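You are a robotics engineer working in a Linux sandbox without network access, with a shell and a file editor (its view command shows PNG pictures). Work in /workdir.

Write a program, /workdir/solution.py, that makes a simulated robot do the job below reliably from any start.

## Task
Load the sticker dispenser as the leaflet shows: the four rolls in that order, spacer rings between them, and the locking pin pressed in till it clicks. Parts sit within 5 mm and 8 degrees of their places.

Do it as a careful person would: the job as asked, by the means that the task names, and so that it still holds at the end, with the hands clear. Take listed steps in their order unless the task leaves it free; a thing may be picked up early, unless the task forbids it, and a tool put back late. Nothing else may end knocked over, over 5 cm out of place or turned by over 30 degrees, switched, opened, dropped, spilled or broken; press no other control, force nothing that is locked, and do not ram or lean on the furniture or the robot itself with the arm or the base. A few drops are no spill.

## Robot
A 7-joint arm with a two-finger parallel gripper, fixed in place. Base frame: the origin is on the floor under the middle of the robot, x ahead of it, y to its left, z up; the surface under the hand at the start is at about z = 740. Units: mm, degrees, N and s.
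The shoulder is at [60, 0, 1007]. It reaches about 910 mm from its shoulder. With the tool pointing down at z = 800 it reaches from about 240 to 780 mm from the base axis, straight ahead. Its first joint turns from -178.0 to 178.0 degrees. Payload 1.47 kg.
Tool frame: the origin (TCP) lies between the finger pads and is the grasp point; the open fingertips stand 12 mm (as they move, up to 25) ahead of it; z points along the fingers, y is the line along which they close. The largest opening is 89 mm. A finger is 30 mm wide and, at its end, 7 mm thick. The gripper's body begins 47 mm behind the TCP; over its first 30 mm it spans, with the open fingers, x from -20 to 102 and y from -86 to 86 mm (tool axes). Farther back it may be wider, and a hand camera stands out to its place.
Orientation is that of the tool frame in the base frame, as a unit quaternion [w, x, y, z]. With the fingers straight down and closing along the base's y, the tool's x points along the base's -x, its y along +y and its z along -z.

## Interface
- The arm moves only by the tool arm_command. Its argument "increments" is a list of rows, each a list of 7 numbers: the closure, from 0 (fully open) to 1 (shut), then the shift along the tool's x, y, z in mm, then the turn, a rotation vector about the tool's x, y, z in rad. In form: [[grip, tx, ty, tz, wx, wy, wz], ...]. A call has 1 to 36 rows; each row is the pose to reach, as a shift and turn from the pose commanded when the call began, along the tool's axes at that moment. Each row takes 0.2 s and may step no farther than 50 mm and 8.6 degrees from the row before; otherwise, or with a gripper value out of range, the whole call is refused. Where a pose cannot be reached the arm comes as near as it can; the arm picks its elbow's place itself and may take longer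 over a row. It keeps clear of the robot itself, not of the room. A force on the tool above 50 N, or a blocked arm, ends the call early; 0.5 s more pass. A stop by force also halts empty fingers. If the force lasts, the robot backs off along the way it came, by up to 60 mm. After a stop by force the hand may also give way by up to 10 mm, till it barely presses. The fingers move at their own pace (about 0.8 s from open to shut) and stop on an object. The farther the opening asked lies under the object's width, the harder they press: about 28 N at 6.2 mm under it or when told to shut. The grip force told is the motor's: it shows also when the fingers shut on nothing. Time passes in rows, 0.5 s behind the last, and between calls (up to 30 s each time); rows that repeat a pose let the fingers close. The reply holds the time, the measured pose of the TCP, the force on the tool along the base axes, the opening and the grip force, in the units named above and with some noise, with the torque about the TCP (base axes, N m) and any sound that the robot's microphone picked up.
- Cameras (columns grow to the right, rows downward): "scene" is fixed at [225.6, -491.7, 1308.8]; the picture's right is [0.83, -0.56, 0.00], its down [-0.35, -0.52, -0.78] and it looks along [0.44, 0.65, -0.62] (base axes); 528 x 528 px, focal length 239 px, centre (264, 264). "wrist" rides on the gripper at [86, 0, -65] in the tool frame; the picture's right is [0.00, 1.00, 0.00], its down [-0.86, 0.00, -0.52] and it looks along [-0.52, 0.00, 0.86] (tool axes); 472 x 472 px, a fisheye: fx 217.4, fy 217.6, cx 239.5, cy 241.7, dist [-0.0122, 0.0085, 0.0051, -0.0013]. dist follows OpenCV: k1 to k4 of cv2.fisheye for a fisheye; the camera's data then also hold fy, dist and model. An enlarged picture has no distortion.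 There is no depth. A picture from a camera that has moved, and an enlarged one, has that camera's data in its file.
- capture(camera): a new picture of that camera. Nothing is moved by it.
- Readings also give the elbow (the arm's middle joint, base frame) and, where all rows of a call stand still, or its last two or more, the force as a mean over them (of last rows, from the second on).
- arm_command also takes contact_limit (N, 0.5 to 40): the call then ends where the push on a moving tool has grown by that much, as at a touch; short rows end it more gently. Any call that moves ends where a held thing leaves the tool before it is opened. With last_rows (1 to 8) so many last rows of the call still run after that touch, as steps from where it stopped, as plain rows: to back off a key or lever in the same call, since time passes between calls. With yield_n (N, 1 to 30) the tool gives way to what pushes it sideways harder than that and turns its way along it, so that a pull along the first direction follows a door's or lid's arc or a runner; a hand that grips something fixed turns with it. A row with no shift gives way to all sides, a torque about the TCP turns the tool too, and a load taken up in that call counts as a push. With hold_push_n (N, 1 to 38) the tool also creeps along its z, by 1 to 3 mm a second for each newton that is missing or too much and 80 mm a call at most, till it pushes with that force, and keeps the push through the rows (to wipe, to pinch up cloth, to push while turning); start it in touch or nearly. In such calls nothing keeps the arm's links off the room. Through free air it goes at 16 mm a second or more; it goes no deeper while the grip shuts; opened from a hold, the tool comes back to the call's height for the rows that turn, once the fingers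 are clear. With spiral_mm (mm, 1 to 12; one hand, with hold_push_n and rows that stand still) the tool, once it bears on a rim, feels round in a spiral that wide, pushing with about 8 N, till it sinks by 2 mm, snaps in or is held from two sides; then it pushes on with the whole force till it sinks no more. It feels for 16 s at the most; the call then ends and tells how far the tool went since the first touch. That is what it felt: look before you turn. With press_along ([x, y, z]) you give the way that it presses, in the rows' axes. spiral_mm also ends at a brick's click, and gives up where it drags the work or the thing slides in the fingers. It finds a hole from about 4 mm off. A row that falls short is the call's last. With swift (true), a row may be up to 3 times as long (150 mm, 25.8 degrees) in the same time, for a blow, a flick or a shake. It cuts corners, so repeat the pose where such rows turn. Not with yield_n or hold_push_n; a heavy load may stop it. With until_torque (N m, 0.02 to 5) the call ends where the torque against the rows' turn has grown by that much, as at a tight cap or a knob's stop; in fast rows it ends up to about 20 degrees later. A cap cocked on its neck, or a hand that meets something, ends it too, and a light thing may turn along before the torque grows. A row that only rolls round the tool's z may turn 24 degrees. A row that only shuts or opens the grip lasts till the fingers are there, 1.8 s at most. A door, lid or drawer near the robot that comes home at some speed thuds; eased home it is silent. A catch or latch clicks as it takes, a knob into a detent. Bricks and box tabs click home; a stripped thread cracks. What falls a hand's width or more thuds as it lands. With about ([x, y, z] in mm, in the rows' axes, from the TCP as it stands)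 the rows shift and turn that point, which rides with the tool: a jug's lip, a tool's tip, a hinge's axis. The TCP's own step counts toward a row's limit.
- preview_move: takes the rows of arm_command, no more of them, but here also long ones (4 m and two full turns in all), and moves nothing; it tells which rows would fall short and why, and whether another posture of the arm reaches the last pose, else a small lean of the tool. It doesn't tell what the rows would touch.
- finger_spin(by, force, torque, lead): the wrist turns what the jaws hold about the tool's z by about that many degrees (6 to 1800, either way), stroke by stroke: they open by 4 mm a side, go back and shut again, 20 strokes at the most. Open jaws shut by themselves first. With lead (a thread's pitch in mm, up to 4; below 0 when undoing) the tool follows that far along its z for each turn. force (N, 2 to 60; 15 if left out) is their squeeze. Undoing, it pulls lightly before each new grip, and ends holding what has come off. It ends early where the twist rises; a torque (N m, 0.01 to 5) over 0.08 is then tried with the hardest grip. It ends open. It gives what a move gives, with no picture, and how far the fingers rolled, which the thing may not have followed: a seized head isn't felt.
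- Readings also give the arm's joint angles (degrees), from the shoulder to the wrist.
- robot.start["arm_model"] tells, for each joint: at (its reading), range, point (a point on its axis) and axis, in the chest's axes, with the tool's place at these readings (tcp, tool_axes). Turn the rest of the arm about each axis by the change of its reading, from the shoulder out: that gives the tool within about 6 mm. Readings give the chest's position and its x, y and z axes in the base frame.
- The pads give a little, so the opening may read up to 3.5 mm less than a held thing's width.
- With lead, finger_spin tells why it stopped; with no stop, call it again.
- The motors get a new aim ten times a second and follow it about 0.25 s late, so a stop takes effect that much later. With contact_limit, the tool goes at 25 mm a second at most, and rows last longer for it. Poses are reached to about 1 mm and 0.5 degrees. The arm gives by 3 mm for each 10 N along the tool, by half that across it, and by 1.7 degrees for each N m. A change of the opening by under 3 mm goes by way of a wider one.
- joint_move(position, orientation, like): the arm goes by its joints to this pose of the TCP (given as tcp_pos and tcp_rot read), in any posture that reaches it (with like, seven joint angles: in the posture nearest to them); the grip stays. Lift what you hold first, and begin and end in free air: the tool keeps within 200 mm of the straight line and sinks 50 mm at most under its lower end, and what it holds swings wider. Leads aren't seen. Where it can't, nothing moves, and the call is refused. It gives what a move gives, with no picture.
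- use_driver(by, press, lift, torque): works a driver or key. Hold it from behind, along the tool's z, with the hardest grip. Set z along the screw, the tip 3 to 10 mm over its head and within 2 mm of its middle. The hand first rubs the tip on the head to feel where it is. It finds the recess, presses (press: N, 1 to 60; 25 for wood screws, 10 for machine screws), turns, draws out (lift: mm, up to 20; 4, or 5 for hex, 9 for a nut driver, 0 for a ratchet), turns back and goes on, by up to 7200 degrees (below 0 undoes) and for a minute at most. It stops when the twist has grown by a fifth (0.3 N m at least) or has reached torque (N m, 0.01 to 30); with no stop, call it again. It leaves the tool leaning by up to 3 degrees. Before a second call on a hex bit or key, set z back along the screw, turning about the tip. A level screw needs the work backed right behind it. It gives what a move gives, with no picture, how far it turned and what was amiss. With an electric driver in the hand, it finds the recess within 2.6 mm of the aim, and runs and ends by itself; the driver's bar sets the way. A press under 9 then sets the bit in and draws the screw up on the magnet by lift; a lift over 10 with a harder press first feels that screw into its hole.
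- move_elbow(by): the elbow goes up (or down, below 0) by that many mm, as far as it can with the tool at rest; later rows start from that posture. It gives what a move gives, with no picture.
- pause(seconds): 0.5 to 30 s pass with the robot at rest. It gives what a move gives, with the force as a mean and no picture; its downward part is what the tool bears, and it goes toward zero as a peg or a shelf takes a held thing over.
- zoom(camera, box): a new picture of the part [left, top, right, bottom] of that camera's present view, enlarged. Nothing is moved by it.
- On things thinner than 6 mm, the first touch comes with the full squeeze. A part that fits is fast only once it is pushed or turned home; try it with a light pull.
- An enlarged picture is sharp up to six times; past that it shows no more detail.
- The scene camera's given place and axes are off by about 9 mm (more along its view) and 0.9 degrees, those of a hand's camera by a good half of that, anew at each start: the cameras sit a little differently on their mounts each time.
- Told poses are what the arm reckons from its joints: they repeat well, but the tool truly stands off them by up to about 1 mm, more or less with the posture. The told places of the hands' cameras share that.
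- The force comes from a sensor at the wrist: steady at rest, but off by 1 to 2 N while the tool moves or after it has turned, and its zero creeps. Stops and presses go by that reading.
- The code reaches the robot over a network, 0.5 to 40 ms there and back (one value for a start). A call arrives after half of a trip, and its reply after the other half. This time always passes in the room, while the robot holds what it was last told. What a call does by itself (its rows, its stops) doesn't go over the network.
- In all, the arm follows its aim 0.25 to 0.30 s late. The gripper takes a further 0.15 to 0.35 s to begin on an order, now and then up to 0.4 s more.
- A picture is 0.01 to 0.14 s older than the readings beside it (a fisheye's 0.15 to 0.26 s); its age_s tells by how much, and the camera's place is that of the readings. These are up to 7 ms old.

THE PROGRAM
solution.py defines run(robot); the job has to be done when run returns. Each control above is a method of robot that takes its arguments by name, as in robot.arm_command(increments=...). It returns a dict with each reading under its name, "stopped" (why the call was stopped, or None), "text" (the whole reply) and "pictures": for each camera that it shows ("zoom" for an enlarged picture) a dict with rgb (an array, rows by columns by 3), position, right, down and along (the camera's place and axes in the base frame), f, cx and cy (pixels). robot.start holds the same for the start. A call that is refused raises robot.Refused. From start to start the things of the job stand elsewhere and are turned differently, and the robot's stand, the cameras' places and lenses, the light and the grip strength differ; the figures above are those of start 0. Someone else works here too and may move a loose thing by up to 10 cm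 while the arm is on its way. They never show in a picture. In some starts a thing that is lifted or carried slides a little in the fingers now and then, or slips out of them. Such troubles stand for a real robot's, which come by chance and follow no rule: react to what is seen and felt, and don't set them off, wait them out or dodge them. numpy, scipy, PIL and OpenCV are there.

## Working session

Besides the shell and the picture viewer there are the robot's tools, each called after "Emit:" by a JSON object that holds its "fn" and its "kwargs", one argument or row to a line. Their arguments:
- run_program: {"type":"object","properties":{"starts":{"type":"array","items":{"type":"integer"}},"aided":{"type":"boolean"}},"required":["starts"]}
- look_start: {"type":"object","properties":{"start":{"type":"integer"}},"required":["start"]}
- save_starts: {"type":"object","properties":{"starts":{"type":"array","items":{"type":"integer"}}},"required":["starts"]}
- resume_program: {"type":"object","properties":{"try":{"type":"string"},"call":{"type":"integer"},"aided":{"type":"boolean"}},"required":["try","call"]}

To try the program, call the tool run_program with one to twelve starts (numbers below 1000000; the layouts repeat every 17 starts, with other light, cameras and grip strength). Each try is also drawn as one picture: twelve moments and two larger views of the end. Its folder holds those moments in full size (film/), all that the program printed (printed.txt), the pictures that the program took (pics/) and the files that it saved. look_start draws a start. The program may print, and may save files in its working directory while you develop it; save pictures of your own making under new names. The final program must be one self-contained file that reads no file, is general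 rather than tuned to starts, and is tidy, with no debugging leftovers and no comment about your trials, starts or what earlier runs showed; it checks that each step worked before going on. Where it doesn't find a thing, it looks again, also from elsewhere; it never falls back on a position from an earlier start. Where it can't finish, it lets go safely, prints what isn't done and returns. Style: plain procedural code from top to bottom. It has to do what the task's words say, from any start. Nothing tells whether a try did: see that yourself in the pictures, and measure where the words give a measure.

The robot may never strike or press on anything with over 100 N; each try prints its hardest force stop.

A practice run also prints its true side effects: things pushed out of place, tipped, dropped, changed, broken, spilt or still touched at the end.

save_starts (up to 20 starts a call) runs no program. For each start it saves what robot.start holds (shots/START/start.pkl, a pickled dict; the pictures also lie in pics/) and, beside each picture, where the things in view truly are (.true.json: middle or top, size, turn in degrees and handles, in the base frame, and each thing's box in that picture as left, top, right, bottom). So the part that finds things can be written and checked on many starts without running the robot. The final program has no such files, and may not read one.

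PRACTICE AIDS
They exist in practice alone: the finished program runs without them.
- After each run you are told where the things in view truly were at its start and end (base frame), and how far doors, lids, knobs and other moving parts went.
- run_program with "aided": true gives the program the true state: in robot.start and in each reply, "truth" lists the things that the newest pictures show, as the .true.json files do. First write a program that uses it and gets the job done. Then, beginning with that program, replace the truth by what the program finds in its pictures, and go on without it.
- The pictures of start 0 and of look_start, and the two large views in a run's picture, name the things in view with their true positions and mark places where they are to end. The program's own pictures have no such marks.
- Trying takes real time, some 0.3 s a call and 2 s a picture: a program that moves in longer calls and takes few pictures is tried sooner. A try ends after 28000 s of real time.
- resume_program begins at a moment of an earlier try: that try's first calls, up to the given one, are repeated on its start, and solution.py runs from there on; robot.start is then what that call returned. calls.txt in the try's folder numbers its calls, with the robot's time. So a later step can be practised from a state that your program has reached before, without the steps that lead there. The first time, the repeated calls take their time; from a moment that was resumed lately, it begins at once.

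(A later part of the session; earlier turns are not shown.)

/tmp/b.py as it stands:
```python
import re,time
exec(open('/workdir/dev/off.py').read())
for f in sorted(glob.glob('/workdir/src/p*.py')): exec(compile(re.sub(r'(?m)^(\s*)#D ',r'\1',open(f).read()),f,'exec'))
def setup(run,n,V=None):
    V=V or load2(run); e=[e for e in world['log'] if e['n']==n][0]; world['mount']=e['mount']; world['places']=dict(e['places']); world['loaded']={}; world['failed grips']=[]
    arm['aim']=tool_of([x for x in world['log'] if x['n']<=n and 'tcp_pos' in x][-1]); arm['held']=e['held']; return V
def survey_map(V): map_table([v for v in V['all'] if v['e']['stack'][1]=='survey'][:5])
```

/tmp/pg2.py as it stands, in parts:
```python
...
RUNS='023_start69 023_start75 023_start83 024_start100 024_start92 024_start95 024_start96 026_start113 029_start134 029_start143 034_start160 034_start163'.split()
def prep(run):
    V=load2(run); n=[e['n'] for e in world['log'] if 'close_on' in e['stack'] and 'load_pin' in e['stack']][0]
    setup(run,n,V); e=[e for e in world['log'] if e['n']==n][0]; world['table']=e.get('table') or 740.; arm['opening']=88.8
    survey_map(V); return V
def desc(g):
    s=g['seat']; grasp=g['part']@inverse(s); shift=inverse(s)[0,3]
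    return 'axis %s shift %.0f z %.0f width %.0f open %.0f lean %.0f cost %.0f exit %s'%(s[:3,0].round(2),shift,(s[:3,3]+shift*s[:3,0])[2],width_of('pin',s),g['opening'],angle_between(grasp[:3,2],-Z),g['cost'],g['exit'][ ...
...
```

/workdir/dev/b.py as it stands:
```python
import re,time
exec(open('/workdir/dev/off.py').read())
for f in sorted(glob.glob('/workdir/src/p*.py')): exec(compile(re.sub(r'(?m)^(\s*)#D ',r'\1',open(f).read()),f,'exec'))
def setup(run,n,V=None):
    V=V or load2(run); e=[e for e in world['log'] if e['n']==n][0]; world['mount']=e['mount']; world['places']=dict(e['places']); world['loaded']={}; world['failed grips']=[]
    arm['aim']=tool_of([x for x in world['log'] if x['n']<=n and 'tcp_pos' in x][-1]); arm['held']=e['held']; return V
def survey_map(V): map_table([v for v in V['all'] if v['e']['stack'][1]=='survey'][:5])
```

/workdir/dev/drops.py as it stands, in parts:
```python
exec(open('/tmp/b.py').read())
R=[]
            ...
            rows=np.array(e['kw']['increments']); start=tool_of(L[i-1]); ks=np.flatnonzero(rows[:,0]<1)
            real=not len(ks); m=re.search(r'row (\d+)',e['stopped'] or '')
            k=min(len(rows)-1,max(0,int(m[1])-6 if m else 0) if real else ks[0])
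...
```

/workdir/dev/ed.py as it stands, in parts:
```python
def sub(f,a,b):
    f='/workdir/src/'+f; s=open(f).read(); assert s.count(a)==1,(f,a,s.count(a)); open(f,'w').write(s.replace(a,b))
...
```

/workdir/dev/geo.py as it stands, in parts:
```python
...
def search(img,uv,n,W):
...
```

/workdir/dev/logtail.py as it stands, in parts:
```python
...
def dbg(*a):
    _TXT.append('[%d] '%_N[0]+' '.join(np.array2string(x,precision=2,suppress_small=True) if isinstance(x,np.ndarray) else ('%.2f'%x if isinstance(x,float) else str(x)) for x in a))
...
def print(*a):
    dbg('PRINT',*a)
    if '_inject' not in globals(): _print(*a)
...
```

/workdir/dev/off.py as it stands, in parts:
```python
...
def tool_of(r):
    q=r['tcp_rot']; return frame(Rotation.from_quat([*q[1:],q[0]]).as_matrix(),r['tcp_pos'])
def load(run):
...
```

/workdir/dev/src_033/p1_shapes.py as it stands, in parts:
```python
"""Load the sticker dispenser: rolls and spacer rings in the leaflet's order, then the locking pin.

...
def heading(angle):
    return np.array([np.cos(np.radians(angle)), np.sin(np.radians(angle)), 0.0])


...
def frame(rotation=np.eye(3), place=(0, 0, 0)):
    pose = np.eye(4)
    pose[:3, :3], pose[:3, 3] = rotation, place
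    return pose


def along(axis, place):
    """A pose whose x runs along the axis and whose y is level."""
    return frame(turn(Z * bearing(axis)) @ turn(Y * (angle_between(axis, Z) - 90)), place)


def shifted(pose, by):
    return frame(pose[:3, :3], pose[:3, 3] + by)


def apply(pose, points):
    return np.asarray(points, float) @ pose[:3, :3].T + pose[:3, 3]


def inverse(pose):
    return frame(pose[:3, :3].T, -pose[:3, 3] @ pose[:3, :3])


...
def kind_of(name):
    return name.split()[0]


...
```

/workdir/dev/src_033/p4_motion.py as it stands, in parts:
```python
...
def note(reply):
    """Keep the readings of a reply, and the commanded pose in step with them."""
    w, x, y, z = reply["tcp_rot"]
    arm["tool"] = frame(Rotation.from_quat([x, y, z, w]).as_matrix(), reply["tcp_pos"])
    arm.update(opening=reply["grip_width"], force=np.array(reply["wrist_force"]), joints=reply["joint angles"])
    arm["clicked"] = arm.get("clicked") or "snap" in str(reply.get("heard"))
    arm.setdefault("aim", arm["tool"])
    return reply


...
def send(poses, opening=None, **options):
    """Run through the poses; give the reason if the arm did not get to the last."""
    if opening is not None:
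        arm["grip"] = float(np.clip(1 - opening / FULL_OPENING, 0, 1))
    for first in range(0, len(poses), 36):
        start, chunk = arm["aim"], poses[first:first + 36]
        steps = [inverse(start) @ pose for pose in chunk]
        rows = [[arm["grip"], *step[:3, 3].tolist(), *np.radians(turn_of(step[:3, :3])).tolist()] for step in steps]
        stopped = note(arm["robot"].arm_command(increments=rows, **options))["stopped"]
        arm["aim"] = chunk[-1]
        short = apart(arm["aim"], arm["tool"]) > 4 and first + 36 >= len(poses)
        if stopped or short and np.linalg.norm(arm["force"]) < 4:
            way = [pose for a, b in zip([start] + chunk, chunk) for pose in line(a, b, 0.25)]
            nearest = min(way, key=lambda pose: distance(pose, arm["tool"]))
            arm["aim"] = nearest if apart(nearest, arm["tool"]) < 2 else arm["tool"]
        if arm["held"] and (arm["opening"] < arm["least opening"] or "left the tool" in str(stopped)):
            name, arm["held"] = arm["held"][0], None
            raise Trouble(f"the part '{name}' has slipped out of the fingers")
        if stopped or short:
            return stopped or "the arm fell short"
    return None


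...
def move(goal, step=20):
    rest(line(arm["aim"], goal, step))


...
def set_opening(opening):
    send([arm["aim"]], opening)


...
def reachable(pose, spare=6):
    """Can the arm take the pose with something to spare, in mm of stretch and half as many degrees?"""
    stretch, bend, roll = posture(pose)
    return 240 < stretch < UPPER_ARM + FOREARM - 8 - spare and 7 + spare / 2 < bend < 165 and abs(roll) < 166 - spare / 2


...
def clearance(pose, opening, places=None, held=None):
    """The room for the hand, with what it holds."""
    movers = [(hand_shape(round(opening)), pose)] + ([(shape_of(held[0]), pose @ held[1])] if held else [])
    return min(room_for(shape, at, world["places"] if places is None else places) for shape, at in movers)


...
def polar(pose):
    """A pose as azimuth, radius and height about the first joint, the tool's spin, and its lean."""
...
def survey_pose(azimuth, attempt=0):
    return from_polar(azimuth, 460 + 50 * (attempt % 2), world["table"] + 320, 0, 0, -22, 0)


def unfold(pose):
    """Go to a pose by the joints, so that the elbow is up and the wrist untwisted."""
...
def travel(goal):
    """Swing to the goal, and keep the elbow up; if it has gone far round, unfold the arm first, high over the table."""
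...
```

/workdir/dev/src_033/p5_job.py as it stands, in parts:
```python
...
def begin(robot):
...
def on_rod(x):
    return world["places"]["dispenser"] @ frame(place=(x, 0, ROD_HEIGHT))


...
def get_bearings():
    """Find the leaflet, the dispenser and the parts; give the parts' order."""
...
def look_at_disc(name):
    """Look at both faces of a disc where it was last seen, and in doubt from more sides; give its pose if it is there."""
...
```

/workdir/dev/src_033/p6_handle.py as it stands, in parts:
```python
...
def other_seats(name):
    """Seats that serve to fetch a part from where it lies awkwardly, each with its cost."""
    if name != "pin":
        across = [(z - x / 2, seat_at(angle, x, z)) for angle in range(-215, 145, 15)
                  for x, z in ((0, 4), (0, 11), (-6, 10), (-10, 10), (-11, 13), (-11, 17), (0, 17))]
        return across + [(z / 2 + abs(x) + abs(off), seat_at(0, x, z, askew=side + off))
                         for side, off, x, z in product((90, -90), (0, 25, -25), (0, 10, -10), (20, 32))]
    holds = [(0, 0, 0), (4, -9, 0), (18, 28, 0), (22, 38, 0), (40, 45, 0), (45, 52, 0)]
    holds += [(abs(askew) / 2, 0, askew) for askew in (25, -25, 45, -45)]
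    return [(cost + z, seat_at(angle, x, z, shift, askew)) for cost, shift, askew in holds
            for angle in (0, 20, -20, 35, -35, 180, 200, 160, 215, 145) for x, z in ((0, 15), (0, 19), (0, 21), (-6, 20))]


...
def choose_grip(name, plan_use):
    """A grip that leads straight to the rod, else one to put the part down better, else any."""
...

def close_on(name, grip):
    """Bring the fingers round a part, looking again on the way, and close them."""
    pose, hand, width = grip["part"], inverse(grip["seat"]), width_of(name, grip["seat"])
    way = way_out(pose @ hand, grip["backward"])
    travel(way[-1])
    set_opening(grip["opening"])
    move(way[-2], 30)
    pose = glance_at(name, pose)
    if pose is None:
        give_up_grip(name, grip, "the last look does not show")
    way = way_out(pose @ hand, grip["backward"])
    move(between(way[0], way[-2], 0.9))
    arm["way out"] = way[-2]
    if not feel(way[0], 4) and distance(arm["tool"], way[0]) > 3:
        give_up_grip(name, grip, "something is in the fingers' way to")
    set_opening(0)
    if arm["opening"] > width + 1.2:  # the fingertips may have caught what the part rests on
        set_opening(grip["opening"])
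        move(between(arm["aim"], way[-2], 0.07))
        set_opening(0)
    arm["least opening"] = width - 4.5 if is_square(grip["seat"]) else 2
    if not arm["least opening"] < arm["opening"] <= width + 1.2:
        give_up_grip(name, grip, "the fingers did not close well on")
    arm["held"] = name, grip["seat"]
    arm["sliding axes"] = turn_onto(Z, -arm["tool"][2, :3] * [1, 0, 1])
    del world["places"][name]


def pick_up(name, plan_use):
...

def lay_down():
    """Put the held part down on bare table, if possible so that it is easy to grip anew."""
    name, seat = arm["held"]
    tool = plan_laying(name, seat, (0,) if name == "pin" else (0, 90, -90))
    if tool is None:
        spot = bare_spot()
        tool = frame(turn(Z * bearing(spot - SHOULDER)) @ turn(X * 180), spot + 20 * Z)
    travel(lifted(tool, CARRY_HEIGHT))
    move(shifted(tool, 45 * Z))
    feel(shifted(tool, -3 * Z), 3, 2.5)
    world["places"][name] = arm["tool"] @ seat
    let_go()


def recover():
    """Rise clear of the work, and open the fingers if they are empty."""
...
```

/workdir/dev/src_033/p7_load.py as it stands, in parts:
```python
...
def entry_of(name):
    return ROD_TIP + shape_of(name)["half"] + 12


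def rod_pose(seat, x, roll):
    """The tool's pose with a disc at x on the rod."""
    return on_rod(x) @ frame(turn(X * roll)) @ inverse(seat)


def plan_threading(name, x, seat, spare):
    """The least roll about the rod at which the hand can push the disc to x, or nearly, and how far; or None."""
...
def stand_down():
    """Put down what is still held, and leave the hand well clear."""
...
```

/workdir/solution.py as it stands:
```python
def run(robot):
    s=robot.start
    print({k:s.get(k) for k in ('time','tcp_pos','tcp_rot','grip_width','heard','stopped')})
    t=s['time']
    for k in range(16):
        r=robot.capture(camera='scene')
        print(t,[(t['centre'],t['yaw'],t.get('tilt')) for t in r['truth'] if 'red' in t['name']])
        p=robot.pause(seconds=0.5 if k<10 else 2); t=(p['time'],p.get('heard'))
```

```bash
cd /workdir; cat > /tmp/sl.py <<'E'
exec(open('/tmp/b.py').read())
R=[]
for f in sorted(glob.glob('/workdir/runs/0[123]*/log2.pkl')):
    run=f.split('/')[-2]
    if run[:3] in('015','018','020','021','022'): continue
    D=pickle.load(open(f,'rb')); A=D['log']; L=[e for e in A if 'tcp_pos' in e]
    for i,e in enumerate(L):
        if e.get('held') and e['held'][0]!='pin' and (e['grip_width']<40 or 'left the tool' in str(e['stopped'])) and 'increments' in e['kw'] and e['kw']['increments'][0][0]==1 and L[i-1]['grip_width']>45:
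            rows=np.array(e['kw']['increments']); start=tool_of(L[i-1]); m=re.search(r'row (\d+)',e['stopped'] or '')
            k=min(len(rows)-1,max(0,int(m[1])-6 if m else 0))
            P=[start@frame(Rotation.from_rotvec(r[4:]).as_matrix(),r[1:4])@e['held'][1] for r in rows]; p=P[k]
            name=e['held'][0]; key=name.split()[0]
            phase='lift' if 'pick_up' in e['stack'] else 'travel' if 'travel' in e['stack'] else 'lay' if 'lay_down' in e['stack'] else 'rod'
            under=[]
            for nm,q in e['places'].items():
                loc=apply(inverse(q),p[:3,3])
                lim={'dispenser':(130,65),'cradle':(155,55),'tray':(90,55)}.get(nm)
                if lim and (abs(loc[:2])<lim).all(): under.append(nm[:4])
            nxt=[x for x in L[i+1:] if 'close_on' in x['stack'] and name in x['places']]
            q=nxt[0]['places'][name] if nxt else None
            R.append((phase,'ring' if key=='ring' else 'roll',run.replace('_start','/'),'h',int(p[2,3]-740),','.join(under) or '-','went',int(np.hypot(*(q-p)[:2,3])) if nxt else 'LOST?','flat' if nxt and abs(q[2,0])>.7 else '' ))
for r in sorted(R): print(*r)
E
timeout 500 python3 /tmp/sl.py
```

```text
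lift ring 019/46 h 36 - went 531 
lift roll 023/83 h 64 - went 1 
lift roll 024/93 h 63 - went 7 
lift roll 025/102 h 41 - went 5 flat
lift roll 025/110 h 64 - went 29 
rod ring 017/46 h 75 disp went 108 
rod roll 014/37 h 100 - went LOST? 
rod roll 024/94 h 74 disp went 5 
rod roll 032/148 h 104 disp went 19 
travel ring 019/43 h 160 - went 75 
travel ring 019/46 h 167 - went 63 flat
travel ring 023/75 h 118 - went 24 flat
travel ring 023/81 h 127 - went 41 
travel ring 023/83 h 119 - went 222 
travel ring 025/102 h 117 - went 80 
travel ring 025/110 h 317 - went LOST? 
travel ring 025/111 h 322 - went 282 
travel ring 026/114 h 158 disp went 35 flat
travel ring 032/148 h 120 - went 76 flat
travel ring 032/148 h 125 - went 62 flat
travel ring 032/148 h 125 tray went LOST? 
travel ring 032/148 h 127 - went 44 flat
travel roll 016/44 h 176 disp went 4 
travel roll 017/43 h 172 disp went 47 
travel roll 017/43 h 264 - went LOST? 
travel roll 023/68 h 122 - went 52 flat
travel roll 023/75 h 120 - went 48 flat
travel roll 023/75 h 125 disp went 85 flat
travel roll 023/75 h 127 - went 50 
travel roll 023/83 h 122 - went 23 
travel roll 024/90 h 127 - went 80 
travel roll 025/102 h 316 - went LOST? 
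travel roll 025/102 h 318 crad went 63 flat
travel roll 025/102 h 320 - went 79 flat
travel roll 025/111 h 204 - went 63 flat
travel roll 025/111 h 270 - went 25 
travel roll 026/115 h 125 - went 12 
travel roll 026/115 h 127 - went 64 
travel roll 031/148 h 111 - went 1 
travel roll 034/163 h 118 - went 40 
travel roll 034/163 h 121 - went 32 
travel roll 034/163 h 127 disp went 82 
```

```bash
cd /workdir; python3 - <<'E'
import sys; sys.path.insert(0,'dev')
from ed import *
sub('p6_handle.py',"holds += [(abs(askew) / 2, 0, askew) for askew in (25, -25, 45, -45)]","holds += [(50 + abs(askew) / 2, 0, askew) for askew in (25, -25, 45, -45)]  # last: the pin may swing square in these") if open('src/p6_handle.py').read().count('askew) / 2') else sub('p5_job.py',"holds += [(abs(askew) / 2, 0, askew) for askew in (25, -25, 45, -45)]","holds += [(50 + abs(askew) / 2, 0, askew) for askew in (25, -25, 45, -45)]  # last: the pin may swing square in these")
E
grep -n "swing square\|clearance(grasp, width, obstacles) < 1.2" src/*.py; cat dev/inject.py
```

```text
src/p6_handle.py:45:    holds += [(50 + abs(askew) / 2, 0, askew) for askew in (25, -25, 45, -45)]  # last: the pin may swing square in these
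src/p6_handle.py:105:                or clearance(grasp, width, obstacles) < 1.2):


# ---- practice only: let go of each part once, at a random moment
_I={'rows':0,'at':None,'done':set(),'rng':None}
def _inject(kw):
    name=_TAG[0]
    if not arm.get('held') or name in _I['done'] or arm['grip']!=1: return kw
    if _I['at'] is None: _I.update(at=int(_I['rng'].integers(9,44)),rows=0)
    rows=[list(r) for r in kw['increments']]; k=_I['at']-_I['rows']; _I['rows']+=len(rows)
    if k>=len(rows): return kw
    k=min(k,26); rows=(rows[:k+3]+[list(rows[:k+3][-1]) for _ in range(10)])[:k+10]
    for r in rows[k:k+4]: r[0]=float(np.clip(1-(arm['opening']+7)/FULL_OPENING,0,1))
    _I['done'].add(name); dbg('DROP',name,_I['at']); _I['at']=None
    start=arm['aim']; last=rows[-1]; _I['aim']=start@frame(Rotation.from_rotvec(last[4:]).as_matrix(),last[1:4])
    return {'increments':rows}
def run(robot):
    begin(robot); _I['rng']=np.random.default_rng(int(robot.start['pictures']['wrist']['rgb'].sum())); res=[]
    unfold(survey_pose(-80 if polar(arm["aim"])[0] < -20 else 40))
    order=get_bearings(); x=ROD_ROOT
    for name in order+['pin']:
        _TAG[0]=name; n=_N[0]; w=12. if 'ring' in name else 25.; world['failed grips'].clear()
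        try:
            load_pin() if name=='pin' else load_disc(name,x+w/2,order)
            x+=w; res.append('%s %d'%(name,_N[0]-n))
        except Lost as e:
            dbg('LOST',e); res.append('%s LOST'%name); world['at the rod']=None; stand_down()
        dbg('END',name)
    _print(', '.join(res)); stand_down()
```

```bash
cd /workdir; python3 - <<'E'
import sys; sys.path.insert(0,'dev')
from ed import *
sub('p6_handle.py',"or clearance(grasp, width, obstacles) < 1.2):","or any(clearance(grasp, shut, obstacles) < 1.2 for shut in {width, min(width, 2 * shape[\"radius\"])})):")
E
cat > dev/hovertest.py <<'E'


# ---- practice only: release one disc again and again at three places by the rod, see how far it goes
def run(robot):
    begin(robot); seed=int(robot.start['pictures']['wrist']['rgb'].sum())
    unfold(survey_pose(-80 if polar(arm["aim"])[0] < -20 else 40))
    order=get_bearings(); names=[n for n in order if ('ring' in n)==(seed%2==0)]; name=names.pop(0); k=0
    def where(): 
        T=sum((robot.capture(camera=c)['truth'] for c in ('scene','wrist')),[])
        return [t for t in T if name.split()[0] in t['name'] and 'cradle' not in t['name']]
    while _N[0]<520:
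        try:
            recover()
            if arm['held']: lay_down()
            pose=look_at_disc(name) if name in world['places'] else None
            if pose is None:
                dbg('RESULT gone',name)
                if not names: break
                world['places'].pop(name,None); name=names.pop(0); continue
            world['places'][name]=pose
            pick_up(name,lambda seat,spare: plan_threading(name,-50,seat,spare))
            th=plan_threading(name,-50,arm['held'][1],0)
            if not th: continue
            mode='abac'[k%4]; k+=1; seat=arm['held'][1]; x=PLATE[0]+38 if mode=='c' else entry_of(name)
            if not reachable(rod_pose(seat,x,th[0]),0): mode,x='b',entry_of(name)
            travel(shifted(rod_pose(seat,x,th[0]),52*Z))
            if mode=='b': move(rod_pose(seat,x,th[0]))
            at=(arm['tool']@seat)[:3,3]; arm['held']=None; set_opening(arm['opening']+9); robot.pause(seconds=5); recover()
            W=[t for t in where() if all(np.linalg.norm(np.subtract(t['centre'],p[:3,3]))>15 for n,p in world['places'].items() if kind_of(n)==kind_of(name))]
            W=[t for t in W if t['centre'][2]>700]
            if not W: dbg('RESULT',mode,kind_of(name),'unseen'); continue
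            t=min(W,key=lambda t:np.linalg.norm(t['centre']-at)); c=np.array(t['centre']); flat=abs(t.get('tilt',90)-90)>45
            dbg('RESULT',mode,kind_of(name),int(np.hypot(*(c-at)[:2])),'flat' if flat else 'up',apply(inverse(on_rod(0)),c).round())
            world['places'][name]=along(Z if flat else heading(t['yaw']+90),c)
        except Trouble as e: dbg('RESULT trouble',e)
    stand_down()
E
dev/build.sh log dev/hovertest.py
```

```text
1857 solution.py
```

Emit:
{"fn": "run_program", "kwargs": {
  "starts": [3,5,6,7,10,13],
  "aided": true
}}

```text
start 3: the program ran to its end; ended at 1088 s after 546 calls; force stops 0; side effects: none; picture: runs/038_start3/film.png
truly, at the start (base frame, mm): sticker dispenser middle [566.0, -8.0, 794.0], turned -23.0 degrees; blue sticker roll middle [574.0, -297.0, 775.0], turned 177.0 degrees; spacer ring middle [687.0, 342.0, 777.0], turned -40.0 degrees; red sticker roll middle [581.0, -177.0, 775.0], turned 177.0 degrees; spacer ring middle [652.0, 300.0, 777.0], turned -40.0 degrees; yellow sticker roll middle [571.0, -357.0, 775.0], turned 177.0 degrees; spacer ring middle [617.0, 258.0, 777.0], turned -40.0 degrees; green sticker roll middle [578.0, -237.0, 775.0], turned 177.0 degrees; locking pin middle [551.0, -438.0, 771.0], turned -35.0 degrees
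truly, at the end (base frame, mm): sticker dispenser middle [566.0, -8.0, 794.0], turned -23.0 degrees; blue sticker roll middle [574.0, -297.0, 775.0], turned 177.0 degrees; spacer ring middle [687.0, 343.0, 777.0], turned -41.0 degrees; red sticker roll middle [581.0, -177.0, 775.0], turned 177.0 degrees; spacer ring middle [652.0, 300.0, 777.0], turned 145.0 degrees; yellow sticker roll middle [571.0, -357.0, 775.0], turned 177.0 degrees; spacer ring middle [645.0, -20.0, 782.0], turned 67.0 degrees; green sticker roll middle [578.0, -237.0, 775.0], turned 177.0 degrees; locking pin middle [551.0, -438.0, 771.0], turned -35.0 degrees; leaflet middle [852.0, 86.0, 873.0], turned -89.0 degrees; roll cradle middle [574.0, -287.0, 759.0], turned -93.0 degrees; spacer cradle middle [652.0, 300.0, 747.0], turned -130.0 degrees

start 5: the program ran to its end; ended at 991 s after 526 calls; force stops 0; side effects: none; picture: runs/038_start5/film.png
truly, at the start (base frame, mm): sticker dispenser middle [632.0, -341.0, 794.0], turned -140.0 degrees; blue sticker roll middle [337.0, -567.0, 775.0], turned 154.0 degrees; spacer ring middle [693.0, -102.0, 777.0], turned -46.0 degrees; red sticker roll middle [389.0, -459.0, 775.0], turned 154.0 degrees; spacer ring middle [654.0, -140.0, 777.0], turned -46.0 degrees; yellow sticker roll middle [311.0, -621.0, 775.0], turned 154.0 degrees; spacer ring middle [615.0, -179.0, 777.0], turned -46.0 degrees; green sticker roll middle [363.0, -513.0, 775.0], turned 154.0 degrees; locking pin middle [286.0, -673.0, 782.0], turned -116.0 degrees; roll cradle middle [341.0, -558.0, 759.0], turned -116.0 degrees
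truly, at the end (base frame, mm): sticker dispenser middle [632.0, -341.0, 794.0], turned -140.0 degrees; blue sticker roll middle [337.0, -567.0, 775.0], turned 154.0 degrees; spacer ring middle [569.0, -643.0, 767.0], turned 174.0 degrees; red sticker roll middle [389.0, -459.0, 775.0], turned 154.0 degrees; spacer ring middle [464.0, -483.0, 746.0], turned 8.0 degrees; yellow sticker roll middle [311.0, -621.0, 775.0], turned 154.0 degrees; spacer ring middle [574.0, -389.0, 782.0], turned -53.0 degrees; green sticker roll middle [363.0, -513.0, 775.0], turned 154.0 degrees; locking pin middle [286.0, -673.0, 782.0], turned -116.0 degrees; leaflet middle [749.0, -587.0, 873.0], turned -133.0 degrees; spacer cradle middle [655.0, -141.0, 747.0], turned -136.0 degrees; roll cradle middle [341.0, -558.0, 759.0], turned -116.0 degrees

start 6: the program ran to its end; ended at 265 s after 133 calls; force stops 0; side effects: none; picture: runs/038_start6/film.png
truly, at the start (base frame, mm): sticker dispenser middle [629.0, -216.0, 794.0], turned -151.0 degrees; blue sticker roll middle [391.0, -490.0, 775.0], turned 156.0 degrees; spacer ring middle [784.0, 68.0, 777.0], turned -40.0 degrees; red sticker roll middle [440.0, -380.0, 775.0], turned 156.0 degrees; spacer ring middle [748.0, 25.0, 777.0], turned -40.0 degrees; yellow sticker roll middle [367.0, -545.0, 775.0], turned 156.0 degrees; spacer ring middle [713.0, -17.0, 777.0], turned -40.0 degrees; green sticker roll middle [416.0, -435.0, 775.0], turned 156.0 degrees; locking pin middle [344.0, -597.0, 782.0], turned -114.0 degrees
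truly, at the end (base frame, mm): sticker dispenser middle [629.0, -216.0, 794.0], turned -151.0 degrees; blue sticker roll middle [391.0, -490.0, 775.0], turned 156.0 degrees; spacer ring middle [530.0, -264.0, 759.0], turned 119.0 degrees; red sticker roll middle [440.0, -380.0, 775.0], turned 156.0 degrees; spacer ring middle [748.0, 26.0, 777.0], turned 139.0 degrees; yellow sticker roll middle [367.0, -545.0, 775.0], turned 156.0 degrees; spacer ring middle [713.0, -17.0, 777.0], turned -39.0 degrees; green sticker roll middle [416.0, -435.0, 775.0], turned 156.0 degrees; locking pin middle [344.0, -597.0, 782.0], turned -114.0 degrees; leaflet middle [826.0, -445.0, 873.0], turned -145.0 degrees; roll cradle middle [395.0, -481.0, 759.0], turned -114.0 degrees

start 7: the program ran to its end; ended at 277 s after 143 calls; force stops 0; side effects: none; picture: runs/038_start7/film.png
truly, at the start (base frame, mm): sticker dispenser middle [647.0, 130.0, 794.0], turned -111.0 degrees; blue sticker roll middle [538.0, -185.0, 775.0], turned -162.0 degrees; spacer ring middle [630.0, 456.0, 777.0], turned -28.0 degrees; red sticker roll middle [500.0, -71.0, 775.0], turned -162.0 degrees; spacer ring middle [605.0, 407.0, 777.0], turned -28.0 degrees; yellow sticker roll middle [557.0, -242.0, 775.0], turned -162.0 degrees; spacer ring middle [579.0, 358.0, 777.0], turned -28.0 degrees; green sticker roll middle [519.0, -128.0, 775.0], turned -162.0 degrees; roll cradle middle [535.0, -175.0, 759.0], turned -72.0 degrees
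truly, at the end (base frame, mm): sticker dispenser middle [647.0, 130.0, 794.0], turned -111.0 degrees; spacer ring middle [401.0, 223.0, 746.0], turned 52.0 degrees; spacer ring middle [440.0, 65.0, 746.0], turned -126.0 degrees; spacer ring middle [515.0, 280.0, 746.0], turned 107.0 degrees; spacer cradle middle [605.0, 407.0, 747.0], turned -118.0 degrees

start 10: the program ran to its end; ended at 1139 s after 538 calls; force stops 0; side effects: sd spacer2 on the floor; picture: runs/038_start10/film.png
truly, at the start (base frame, mm): sticker dispenser middle [407.0, -355.0, 794.0], turned -108.0 degrees; blue sticker roll middle [219.0, -606.0, 775.0], turned 123.0 degrees; spacer ring middle [682.0, -218.0, 777.0], turned -13.0 degrees; red sticker roll middle [319.0, -541.0, 775.0], turned 123.0 degrees; spacer ring middle [670.0, -271.0, 777.0], turned -13.0 degrees; yellow sticker roll middle [168.0, -639.0, 775.0], turned 123.0 degrees; spacer ring middle [657.0, -325.0, 777.0], turned -13.0 degrees; green sticker roll middle [269.0, -573.0, 775.0], turned 123.0 degrees; locking pin middle [149.0, -672.0, 758.0], turned -167.0 degrees; roll cradle middle [227.0, -600.0, 759.0], turned -147.0 degrees
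truly, at the end (base frame, mm): sticker dispenser middle [407.0, -355.0, 794.0], turned -108.0 degrees; blue sticker roll middle [219.0, -606.0, 775.0], turned 123.0 degrees; spacer ring middle [681.0, -218.0, 777.0], turned -14.0 degrees; red sticker roll middle [319.0, -541.0, 775.0], turned 123.0 degrees; spacer ring middle [539.0, -126.0, 769.0], turned -15.0 degrees; yellow sticker roll middle [168.0, -639.0, 775.0], turned 123.0 degrees; green sticker roll middle [269.0, -573.0, 775.0], turned 123.0 degrees; locking pin middle [149.0, -672.0, 758.0], turned -167.0 degrees; spacer cradle middle [669.0, -271.0, 747.0], turned -103.0 degrees

start 13: the program ran to its end; ended at 920 s after 526 calls; force stops 0; side effects: none; picture: runs/038_start13/film.png
truly, at the start (base frame, mm): sticker dispenser middle [623.0, 78.0, 794.0], turned -146.0 degrees; blue sticker roll middle [641.0, -231.0, 775.0], turned -164.0 degrees; spacer ring middle [512.0, 409.0, 777.0], turned -15.0 degrees; red sticker roll middle [607.0, -116.0, 775.0], turned -164.0 degrees; spacer ring middle [498.0, 356.0, 777.0], turned -15.0 degrees; yellow sticker roll middle [658.0, -289.0, 775.0], turned -164.0 degrees; spacer ring middle [484.0, 303.0, 777.0], turned -15.0 degrees; green sticker roll middle [624.0, -174.0, 775.0], turned -164.0 degrees; locking pin middle [674.0, -344.0, 782.0], turned -74.0 degrees; spacer cradle middle [498.0, 356.0, 747.0], turned -105.0 degrees
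truly, at the end (base frame, mm): sticker dispenser middle [623.0, 78.0, 794.0], turned -146.0 degrees; blue sticker roll middle [641.0, -231.0, 775.0], turned -164.0 degrees; spacer ring middle [512.0, 409.0, 777.0], turned -16.0 degrees; red sticker roll middle [607.0, -116.0, 775.0], turned -164.0 degrees; spacer ring middle [498.0, 356.0, 777.0], turned 169.0 degrees; yellow sticker roll middle [658.0, -289.0, 775.0], turned -164.0 degrees; spacer ring middle [562.0, 33.0, 782.0], turned -57.0 degrees; green sticker roll middle [624.0, -174.0, 775.0], turned -164.0 degrees; locking pin middle [674.0, -344.0, 782.0], turned -74.0 degrees; roll cradle middle [638.0, -222.0, 759.0], turned -74.0 degrees; leaflet middle [901.0, 127.0, 873.0], turned -89.0 degrees; spacer cradle middle [498.0, 356.0, 747.0], turned -105.0 degrees
```

```bash
cd /workdir; grep -h RESULT runs/038*/mylog.txt | cut -d' ' -f3- | sed -E 's/^(.) (blue|red|green|yellow)/\1 roll/' | sort -k1,1 -k2,2 -k3,3n | awk '{key=$1" "$2; a[key]=a[key]" "$3 ($4=="flat"?"f":"")} END{for(k in a) print k":"a[k]}' | sort
```

```text
a ring: 0 0 0 0 0 0 1 1 1 1 1 1 2 2 2 2 3 3 4 5 6 7 8 9 10 10 11 11 12 12 14 15 15 16 16 16 16 17 17 17 19 20 25 25 26 26 29 29
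b ring: 0 0 0 0 1 1 2 2 2 3 3 3 5 5 6 7 7 8 10 12 19 20 25 29
c ring: 0 unseen 1 1 1 2 2 2 6 18 21 25f 32f 40f 41f 43 46f 47f 49f 58f 64f 182f 187f
gone ring: 1 1 1 1 2 2 2 3 3
trouble the: part part part part part part
```

```bash
cd /workdir; head -c 300 solution.py; grep -c hovertest solution.py; for s in 5 6 7 10; do echo "== $s"; grep -n "RESULT\|look ring" runs/038_start$s/mylog.txt | grep -B3 "gone" | cut -c1-150; done
```

```text
"""Load the sticker dispenser: rolls and spacer rings in the leaflet's order, then the locking pin.

Everything is found with the wrist camera, by fitting the known shapes to its pictures.
Lengths are in mm, angles in degrees, poses are 4 x 4 matrices in the base frame.
"""
from functools import cac0
== 5
149:[115] look ring 1 0.85748506 0.94 [ 523.91 -411.84  755.86] [-0.27 -0.22  0.94]
176:[137] look ring 1 0.9599291 0.85 [ 403.82 -280.08  768.81] [ 0.64  0.77 -0.  ]
189:[146] RESULT trouble the part 'ring 1' has slipped out of the fingers
193:[149] RESULT gone ring 1
--
518:[409] RESULT c ring 0 up [157.   1. -46.]
523:[413] look ring 2 0.95891535 0.73 [ 512.49 -441.58  769.09] [ 0.78  0.62 -0.  ]
534:[421] RESULT trouble the part 'ring 2' has slipped out of the fingers
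539:[425] RESULT gone ring 2
== 6
139:[107] RESULT c ring 47 flat [110.  -4. -56.]
144:[111] look ring 1 0.8368056 0.90 [ 529.37 -265.35  759.32] [-0.    0.01  1.  ]
157:[120] RESULT trouble the part 'ring 1' has slipped out of the fingers
160:[122] RESULT gone ring 1
166:[126] look ring 2 0.22795473 0.35 [ 712.03 -612.27  772.16] [ 0.49 -0.7   0.52]
167:[126] RESULT gone ring 2
175:[132] look ring 3 0.06388291 0.06 [ 756.44 -600.68  774.09] [0.49 0.87 0.04]
176:[132] RESULT gone ring 3
== 7
46:[33] look ring 1 0.9130372 0.78 [578.75 358.79 776.61] [0.47 0.88 0.  ]
59:[42] RESULT trouble the part 'ring 1' has slipped out of the fingers
63:[45] RESULT gone ring 1
--
138:[105] RESULT c ring 40 flat [117.  -1. -56.]
143:[109] look ring 2 0.8431157 0.88 [604.61  22.72 759.17] [-0.01  0.01  1.  ]
158:[119] RESULT trouble the part 'ring 2' has slipped out of the fingers
162:[122] RESULT gone ring 2
171:[130] look ring 3 0.8266748 0.81 [629.85 456.23 776.57] [0.47 0.88 0.  ]
184:[139] RESULT trouble the part 'ring 3' has slipped out of the fingers
188:[142] RESULT gone ring 3
== 10
119:[92] RESULT a ring 25 up [ 77. -25. -33.]
124:[96] look ring 1 0.93634844 0.73 [ 358.54 -419.93  781.64] [0.31 0.95 0.01]
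143:[111] RESULT c ring unseen
144:[111] RESULT gone ring 1
```

```bash
cd /workdir; cat src/p2_vision.py | sed -n 1,239p
```

```text
# ---------------------------------------------------------------- pictures

def camera_pose(picture):
    axes = np.column_stack([picture["right"], picture["down"], picture["along"]])
    return frame(Rotation.from_matrix(axes).as_matrix(), picture["position"])


def make_view(picture, opening):
    """A wrist picture with its lens, the tool's pose, and the hand as something that hides things."""
    tool = camera_pose(picture) @ inverse(world["told mount"])
    hand = [ConvexHull(corners).equations for corners in hand_corners(opening)[:-2]]
    lens = {key: picture[key] for key in ("f", "fy", "cx", "cy", "dist") if key in picture}
    image = cv2.GaussianBlur(picture["rgb"].astype(np.float32), (0, 0), 0.9)
    return lens | {"tool": tool, "hand": placed(hand, tool), "image": image, "layers": {}}


def camera_of(view):
    return view["tool"] @ world["mount"]


def project(view, points, camera=None):
    local = apply(inverse(camera_of(view) if camera is None else camera), points)
    if view.get("dist") is None:
        flat = local[..., :2] / np.maximum(local[..., 2:], 1e-3)
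    else:
        off_axis = np.linalg.norm(local[..., :2], axis=-1, keepdims=True) + 1e-9
        angle = np.arctan2(off_axis, local[..., 2:])
        bent = angle * (1 + sum(k * angle ** (2 * i + 2) for i, k in enumerate(view["dist"])))
        flat = local[..., :2] / off_axis * np.where(angle < 1.5, bent, 9)
    return flat * [view["f"], view.get("fy", view["f"])] + [view["cx"] - 0.5, view["cy"] - 0.5]


def in_picture(view, pixels):
    inside = ((pixels > 2) & (pixels < np.array(view["image"].shape[1::-1]) - 3)).all(-1)
    if view.get("dist") is not None:
        inside &= np.linalg.norm(pixels - [view["cx"], view["cy"]], axis=-1) < 1.06 * view["f"]
    return inside


def pixels_per_mm(view, point):
    return view["f"] / np.linalg.norm(point - camera_of(view)[:3, 3])


def sample(image, pixels):
    grid = np.clip(pixels, -5, 5000).astype(np.float32).reshape(-1, pixels.shape[-2], 2)
    values = cv2.remap(image, grid, None, cv2.INTER_LINEAR, borderMode=cv2.BORDER_REPLICATE)
    return values.reshape(pixels.shape[:-1] + image.shape[2:])


def tints(colours):
    """Redness, blueness and brightness as logarithms, measured from the table's colour."""
    red, green, blue = np.moveaxis(np.log((colours + 8) / (world["table colour"] + 8)), -1, 0)
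    return red - green, blue - green, (red + green + blue) / 3


def learn_table_colour(image):
    """The table's colour stands for the light and the camera's colour cast."""
    colours = image.reshape(-1, 3) + 1
    redness, yellowness = np.log(colours[:, 0] / colours[:, 1]), np.log(colours[:, 1] / colours[:, 2])
    tan = (yellowness > 0.2) & (yellowness < 0.85) & (redness > -0.12) & (redness < 0.3) & (colours[:, 1] > 60)
    world["table colour"] = np.median(colours[tan], 0)


def colour_mask(image, colour):
    """How surely each pixel has the colour, from 0 to 1."""
    red, blue, light = tints(image)
    margins = {
        "red": [red - 0.26],
        "green": [-0.27 - red, 0.25 - blue],
        "blue": [blue - 0.45, -0.15 - red],
        "yellow": [-0.16 - blue, 0.2 - red],
        "wood": [red - 0.06, 0.24 - red, blue + 0.12, 0.2 - blue],
        "table": [0.06 - abs(red), 0.1 - abs(blue), light + 0.7],
        "white": [blue - 0.12, 0.35 - blue, red + 0.17, 0.04 - red, (light + 0.3) / 3],
        "grey": [blue - 0.2, 0.52 - blue, red + 0.27, -0.02 - red],
        "dark": [blue - 0.1, red + 0.3, 0.05 - red, (-0.35 - light) / 3],
        "steel": [blue - 0.1, 0.5 - blue, red + 0.25, 0.04 - red],
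        "black": [blue - 0.08, 0.48 - blue, red + 0.25, 0.04 - red, (-0.3 - light) / 3],
    }[colour]
    return np.clip(np.minimum.reduce(margins) / 0.06 + 0.5, 0, 1).astype(np.float32)


def layer(view, colour, blur=0.0):
    """A colour's mask, or without a colour the picture itself, blurred by about that many pixels."""
    key = colour, round(2 * np.log2(blur + 0.5))
    if key not in view["layers"]:
        plain = colour_mask(view["image"], colour) if colour else view["image"]
        view["layers"][key] = cv2.GaussianBlur(plain, (0, 0), 2 ** (key[1] / 2))
    return view["layers"][key]


def hidden(points, eye, solids, skin=0.4):
    """Which points lie behind one of the solids, seen from the eye."""
    behind = np.zeros(len(points), bool)
    for planes in solids:
        height = points @ planes[:, :3].T + planes[:, 3] + skin
        rise = (eye - points) @ planes[:, :3].T + 1e-9
        crossing = -height / rise
        behind |= np.where(rise < 0, crossing, 0).max(1, initial=0) < np.where(rise > 0, crossing, 1).min(1, initial=1)
    return behind


def outline(shape, pose, view, others, most=500):
    """The shape's edges that the view should show.

    Gives their points, the directions across them (outward at a silhouette), the colours inside the
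    silhouettes, and the share of the edges that is in plain view.
    """
    eye = camera_of(view)[:3, 3]
    own_eye = apply(inverse(pose), eye)
    points, directions, first, second = np.moveaxis(shape["edges"], 1, 0)
    sight = unit(own_eye - points)
    a, b, bend = (first * sight).sum(1), (second * sight).sum(1), (first * second).sum(1)
    silhouette = a * b < 0
    chosen = np.flatnonzero(silhouette | ((np.minimum(a, b) > 0.25) & ((bend < 0.85) | (bend > 0.99999))))
    chosen = chosen[np.unique(np.linspace(0, len(chosen) - 1, most).astype(int))]
    chosen = chosen[~hidden(points[chosen], own_eye, shape["faces"])]
    across = unit(np.cross(directions[chosen], sight[chosen]) + 1e-9)
    across *= np.where((across * (first + second)[chosen]).sum(1) < 0, -1, 1)[:, None]
    points = apply(pose, points[chosen])
    seen = in_picture(view, project(view, points)) & ~hidden(points, eye, view["hand"] + list(others), -0.7)
    colours = np.where(silhouette[chosen], shape["colours"][chosen], "")
    return points[seen], across[seen] @ pose[:3, :3].T, colours[seen], seen.sum() / max(len(seen), 1)


def rate(shape, pose, shifts, views, blur, others):
    """For each shift of the pose: how well do colour borders and edges follow the shape's outline?"""
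    scores = np.zeros(len(shifts))
    for view in views:
        points, across, colours, share = outline(shape, pose, view, others, 120)
        if len(points) < 8:
            continue
        pixels = 0.6 * blur * pixels_per_mm(view, pose[:3, 3])
        inner, outer = (project(view, points + side * blur * across + shifts[:, None]) for side in (-1, 1))
        image = layer(view, "", pixels)
        fits = 0.4 * np.minimum(np.linalg.norm(sample(image, inner) - sample(image, outer), axis=-1) / 40, 1)
        for colour in set(colours) - {""}:
            mask, these = layer(view, colour, pixels), colours == colour
            fits[:, these] += sample(mask, inner[:, these]) - sample(mask, outer[:, these])
        scores += (fits * in_picture(view, outer)).mean(1) * min(1, share / 0.6)
    return scores / len(views)


def sweep(shape, poses, spans, step, views, others=(), keep=3):
    """Try each pose on a grid of shifts along the span vectors; give the best few."""
    ticks = [np.linspace(-1, 1, 2 * int(np.ceil(np.linalg.norm(span) / step)) + 1) for span in spans]
    shifts = np.array(list(product(*ticks))) @ np.array(spans, float)
    rated = []
    for pose in poses:
        scores = rate(shape, pose, shifts, views, step, others)
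        rated.append((scores.max(), shifted(pose, shifts[scores.argmax()])))
    return sorted(rated, key=lambda entry: -entry[0])[:keep]


def find_edges(view, points, across, colours, reach):
    """The picture's edge next to each point, within a reach in mm: pixel, normal, strength, offset."""
    pixels = project(view, points)
    normals = unit(project(view, points + 0.1 * across) - pixels)
    width = max(2.0, reach * pixels_per_mm(view, points.mean(0)))
    steps = np.arange(-np.ceil(width) - 1.5, np.ceil(width) + 2, 0.5)
    lines = pixels[:, None] + steps[:, None] * normals[:, None]
    profile = sum(sample(view["image"], lines + k * normals[:, None, ::-1] * [1, -1]) for k in (-2, 0, 2)) / 3
    slope = np.linalg.norm(profile[:, 4:] - profile[:, :-4], axis=2) / 2
    before, middle, after, steps = slope[:, :-2], slope[:, 1:-1], slope[:, 2:], steps[3:-3]
    merit = np.where((middle >= before) & (middle > after), middle ** 0.7 * np.exp(-(steps / width) ** 2), 0)
    for colour in set(colours) - {""}:
        these = colours == colour
        inner, outer = (sample(layer(view, colour), lines[these, 3:-3] + k * normals[these, None]) for k in (-3, 3))
        merit[these] *= 0.25 + np.clip(inner - outer, -0.2, 1)
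    best = np.arange(len(points)), merit.argmax(1)
    vertex = (before[best] - after[best]) / (2 * (before[best] - 2 * middle[best] + after[best]) - 1e-6)
    offsets = steps[best[1]] + 0.5 * np.clip(vertex, -0.5, 0.5)
    strength = np.clip((middle[best] - 1) / 4, 0, 1) * (merit[best] > 0)
    return pixels + offsets[:, None] * normals, normals, strength, offsets


def support(shape, pose, views, others=(), enough=0.6):
    """The share of the shape's expected edges that the pictures do show, from 0 to 1.

    A view counts for less where not enough of the shape is in plain view.
    """
    shares = []
    for view in views:
        points, across, colours, share = outline(shape, pose, view, others)
        if len(points) >= 8:
            _, _, strength, offsets = find_edges(view, points, across, colours, 1.0)
            tolerance = max(1.0, 0.6 * pixels_per_mm(view, points.mean(0)))
            shares.append(np.mean(strength * (abs(offsets) < tolerance)) * min(1, share / enough))
    return sum(shares) / len(views)


def refine(shape, pose, views, reaches, leeway, others=(), axes=np.eye(3), calibrate=False):
    """Pull the shape onto the pictures' edges, looking for them ever nearer.

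    leeway is how unsure the pose is: shifts along the axes and turns about them.
    With calibrate, the camera's place on the hand is fitted along with it.
    """
    leeway = np.array(list(leeway) + ([6, 6, 6, 0.8, 0.8, 0.8] if calibrate else [0] * 6), float)
    free, change, mount = np.flatnonzero(leeway), np.zeros(12), world["mount"]

    def poses(values):
        return (frame(turn(axes @ values[3:6]) @ pose[:3, :3], pose[:3, 3] + axes @ values[:3]),
                mount @ frame(turn(values[9:]), values[6:9]))

    def errors(values, matches):
        thing, camera = poses(values)
        return np.concatenate([((project(view, apply(thing, own), view["tool"] @ camera) - goal) * normals).sum(1)
                               for view, own, goal, normals in matches])

    for reach in reaches:
        thing, matches, weights, widths = poses(change)[0], [], [], []
        for view in views:
            points, across, colours, _ = outline(shape, thing, view, others)
            if len(points) >= 8:
                goal, normals, strength, _ = find_edges(view, points, across, colours, reach)
                scale = pixels_per_mm(view, points.mean(0))
                matches.append((view, apply(inverse(thing), points), goal, normals))
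                weights += list(strength / max(1.5, 0.5 * scale) ** 2)
                widths += [0.4 * max(2.0, reach * scale)] * len(points)
        if not matches:
            break
        now = errors(change, matches)
        slopes = np.column_stack([(errors(change + 0.01 * np.eye(12)[k], matches) - now) / 0.01 for k in free])
        step = np.zeros(len(free))
        for _ in range(5):
            trust = np.array(weights) / (1 + ((now + slopes @ step) / widths) ** 2) ** 2
            step = -np.linalg.solve(slopes.T @ (slopes * trust[:, None]) + np.diag(leeway[free] ** -2),
                                    slopes.T @ (trust * now) + change[free] / leeway[free] ** 2)
        change[free] += step
        world["mount"] = poses(change)[1]
    return poses(change)[0]


def best_fit(shape, guesses, views, reaches, leeway, others=(), axes=np.eye(3), enough=0.6):
    """Refine each guess; give the best support and its pose."""
    fits = [refine(shape, guess, views, reaches, leeway, others, axes) for guess in guesses]
    return max(((support(shape, fit, views, others, enough), fit) for fit in fits), key=lambda entry: entry[0])
```

```bash
cd /workdir; cat > /tmp/pg4.py <<'E'
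__name__='x'
exec(open('/tmp/pg2.py').read())
for run in RUNS:
    prep(run); dbg=lambda *a:None
    t=time.time(); g=choose_grip('pin',plan_pinning); print(run,int(run.split('start')[1])%17,desc(g),round(time.time()-t,1))
E
timeout 560 python3 /tmp/pg4.py; sed -n 42,48p src/p6_handle.py; sed -n 100,106p src/p6_handle.py
```

```text
023_start69 1 axis [0.74 0.   0.67] shift -7 z 10 width 17 open 34 lean 45 cost 72 exit [ 0.  0. 55.] 1.7
023_start75 7 axis [1. 0. 0.] shift 52 z 19 width 6 open 23 lean 10 cost 69 exit [ 0.  0. 55.] 1.4
023_start83 15 axis [-0.58 -0.71  0.41] shift -12 z 15 width 34 open 51 lean 12 cost 102 exit [ 0.  0. 55.] 1.6
024_start100 15 axis [-0.58 -0.71  0.41] shift -12 z 15 width 34 open 51 lean 8 cost 98 exit [ 0.  0. 55.] 1.5
024_start92 7 axis [1. 0. 0.] shift 52 z 19 width 6 open 23 lean 10 cost 69 exit [ 0.  0. 55.] 1.6
024_start95 10 axis [1. 0. 0.] shift 44 z 20 width 10 open 27 lean 6 cost 44 exit [ 0.  0. 55.] 1.0
024_start96 11 axis [-0.94  0.   -0.34] shift 1 z 20 width 17 open 34 lean 9 cost 26 exit [ 0.  0. 55.] 0.8
026_start113 11 axis [-0.94  0.   -0.34] shift 53 z 20 width 6 open 23 lean 9 cost 69 exit [ 0.  0. 55.] 1.0
029_start134 15 axis [-0.58 -0.71  0.41] shift -12 z 15 width 34 open 51 lean 7 cost 98 exit [ 0.  0. 55.] 1.6
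029_start143 7 axis [1. 0. 0.] shift 52 z 21 width 6 open 13 lean 12 cost 72 exit [ 0.  0. 55.] 1.5
034_start160 7 axis [-1.  0.  0.] shift -15 z 20 width 17 open 24 lean 12 cost 37 exit [ 0.  0. 55.] 1.1
034_start163 10 axis [1. 0. 0.] shift 51 z 20 width 6 open 23 lean 4 cost 63 exit [ 0.  0. 55.] 1.3
        return across + [(z / 2 + abs(x) + abs(off), seat_at(0, x, z, askew=side + off))
                         for side, off, x, z in product((90, -90), (0, 25, -25), (0, 10, -10), (20, 32))]
    holds = [(0, 0, 0), (4, -9, 0), (18, 28, 0), (22, 38, 0), (40, 45, 0), (45, 52, 0)]
    holds += [(50 + abs(askew) / 2, 0, askew) for askew in (25, -25, 45, -45)]  # last: the pin may swing square in these
    return [(cost + z, seat_at(angle, x, z, shift, askew)) for cost, shift, askew in holds
            for angle in (0, 20, -20, 35, -35, 180, 200, 160, 215, 145) for x, z in ((0, 15), (0, 19), (0, 21), (-6, 20))]

        if tight and cost > tight["cost"] + 15:
            break
        seat, width = seats[k][1], widths[k]
        if (served.get(k) is False or (hand_shape(round(width))["points"] @ grasp[2, :3]).min() + grasp[2, 3] < floor
                or any(apart(grasp, failed) < 20 for failed in world["failed grips"])
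                or any(clearance(grasp, shut, obstacles) < 1.2 for shut in {width, min(width, 2 * shape["radius"])})):
            continue
```

```bash
cd /workdir; python3 - <<'E'
import sys; sys.path.insert(0,'dev')
from ed import *
sub('p6_handle.py',"or any(clearance(grasp, shut, obstacles) < 1.2 for shut in {width, min(width, 2 * shape[\"radius\"])})):",
"or clearance(grasp, width, obstacles) < 1.2 or clearance(grasp, min(width, 2 * shape[\"radius\"]), obstacles) < -2):")
E
timeout 560 python3 /tmp/pg4.py; dev/build.sh log
```

```text
023_start69 1 axis [-0.91  0.42  0.  ] shift -5 z 20 width 23 open 30 lean 4 cost 86 exit [ 0.  0. 55.] 2.2
023_start75 7 axis [1. 0. 0.] shift 52 z 19 width 6 open 23 lean 10 cost 69 exit [ 0.  0. 55.] 1.5
023_start83 15 axis [-0.58 -0.71  0.41] shift -12 z 15 width 34 open 51 lean 12 cost 102 exit [ 0.  0. 55.] 1.7
024_start100 15 axis [-0.58 -0.71  0.41] shift -12 z 15 width 34 open 51 lean 8 cost 98 exit [ 0.  0. 55.] 1.6
024_start92 7 axis [1. 0. 0.] shift 52 z 19 width 6 open 23 lean 10 cost 69 exit [ 0.  0. 55.] 1.6
024_start95 10 axis [1. 0. 0.] shift 44 z 20 width 10 open 27 lean 6 cost 44 exit [ 0.  0. 55.] 1.0
024_start96 11 axis [-0.94  0.   -0.34] shift 1 z 20 width 17 open 34 lean 9 cost 26 exit [ 0.  0. 55.] 0.8
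026_start113 11 axis [-0.94  0.   -0.34] shift 53 z 20 width 6 open 23 lean 9 cost 69 exit [ 0.  0. 55.] 1.0
029_start134 15 axis [-0.58 -0.71  0.41] shift -12 z 15 width 34 open 51 lean 7 cost 98 exit [ 0.  0. 55.] 1.6
029_start143 7 axis [1. 0. 0.] shift 52 z 21 width 6 open 13 lean 12 cost 72 exit [ 0.  0. 55.] 1.5
034_start160 7 axis [-1.  0.  0.] shift -15 z 20 width 17 open 24 lean 12 cost 37 exit [ 0.  0. 55.] 1.2
034_start163 10 axis [1. 0. 0.] shift 51 z 20 width 6 open 23 lean 4 cost 63 exit [ 0.  0. 55.] 1.4
1821 solution.py
```

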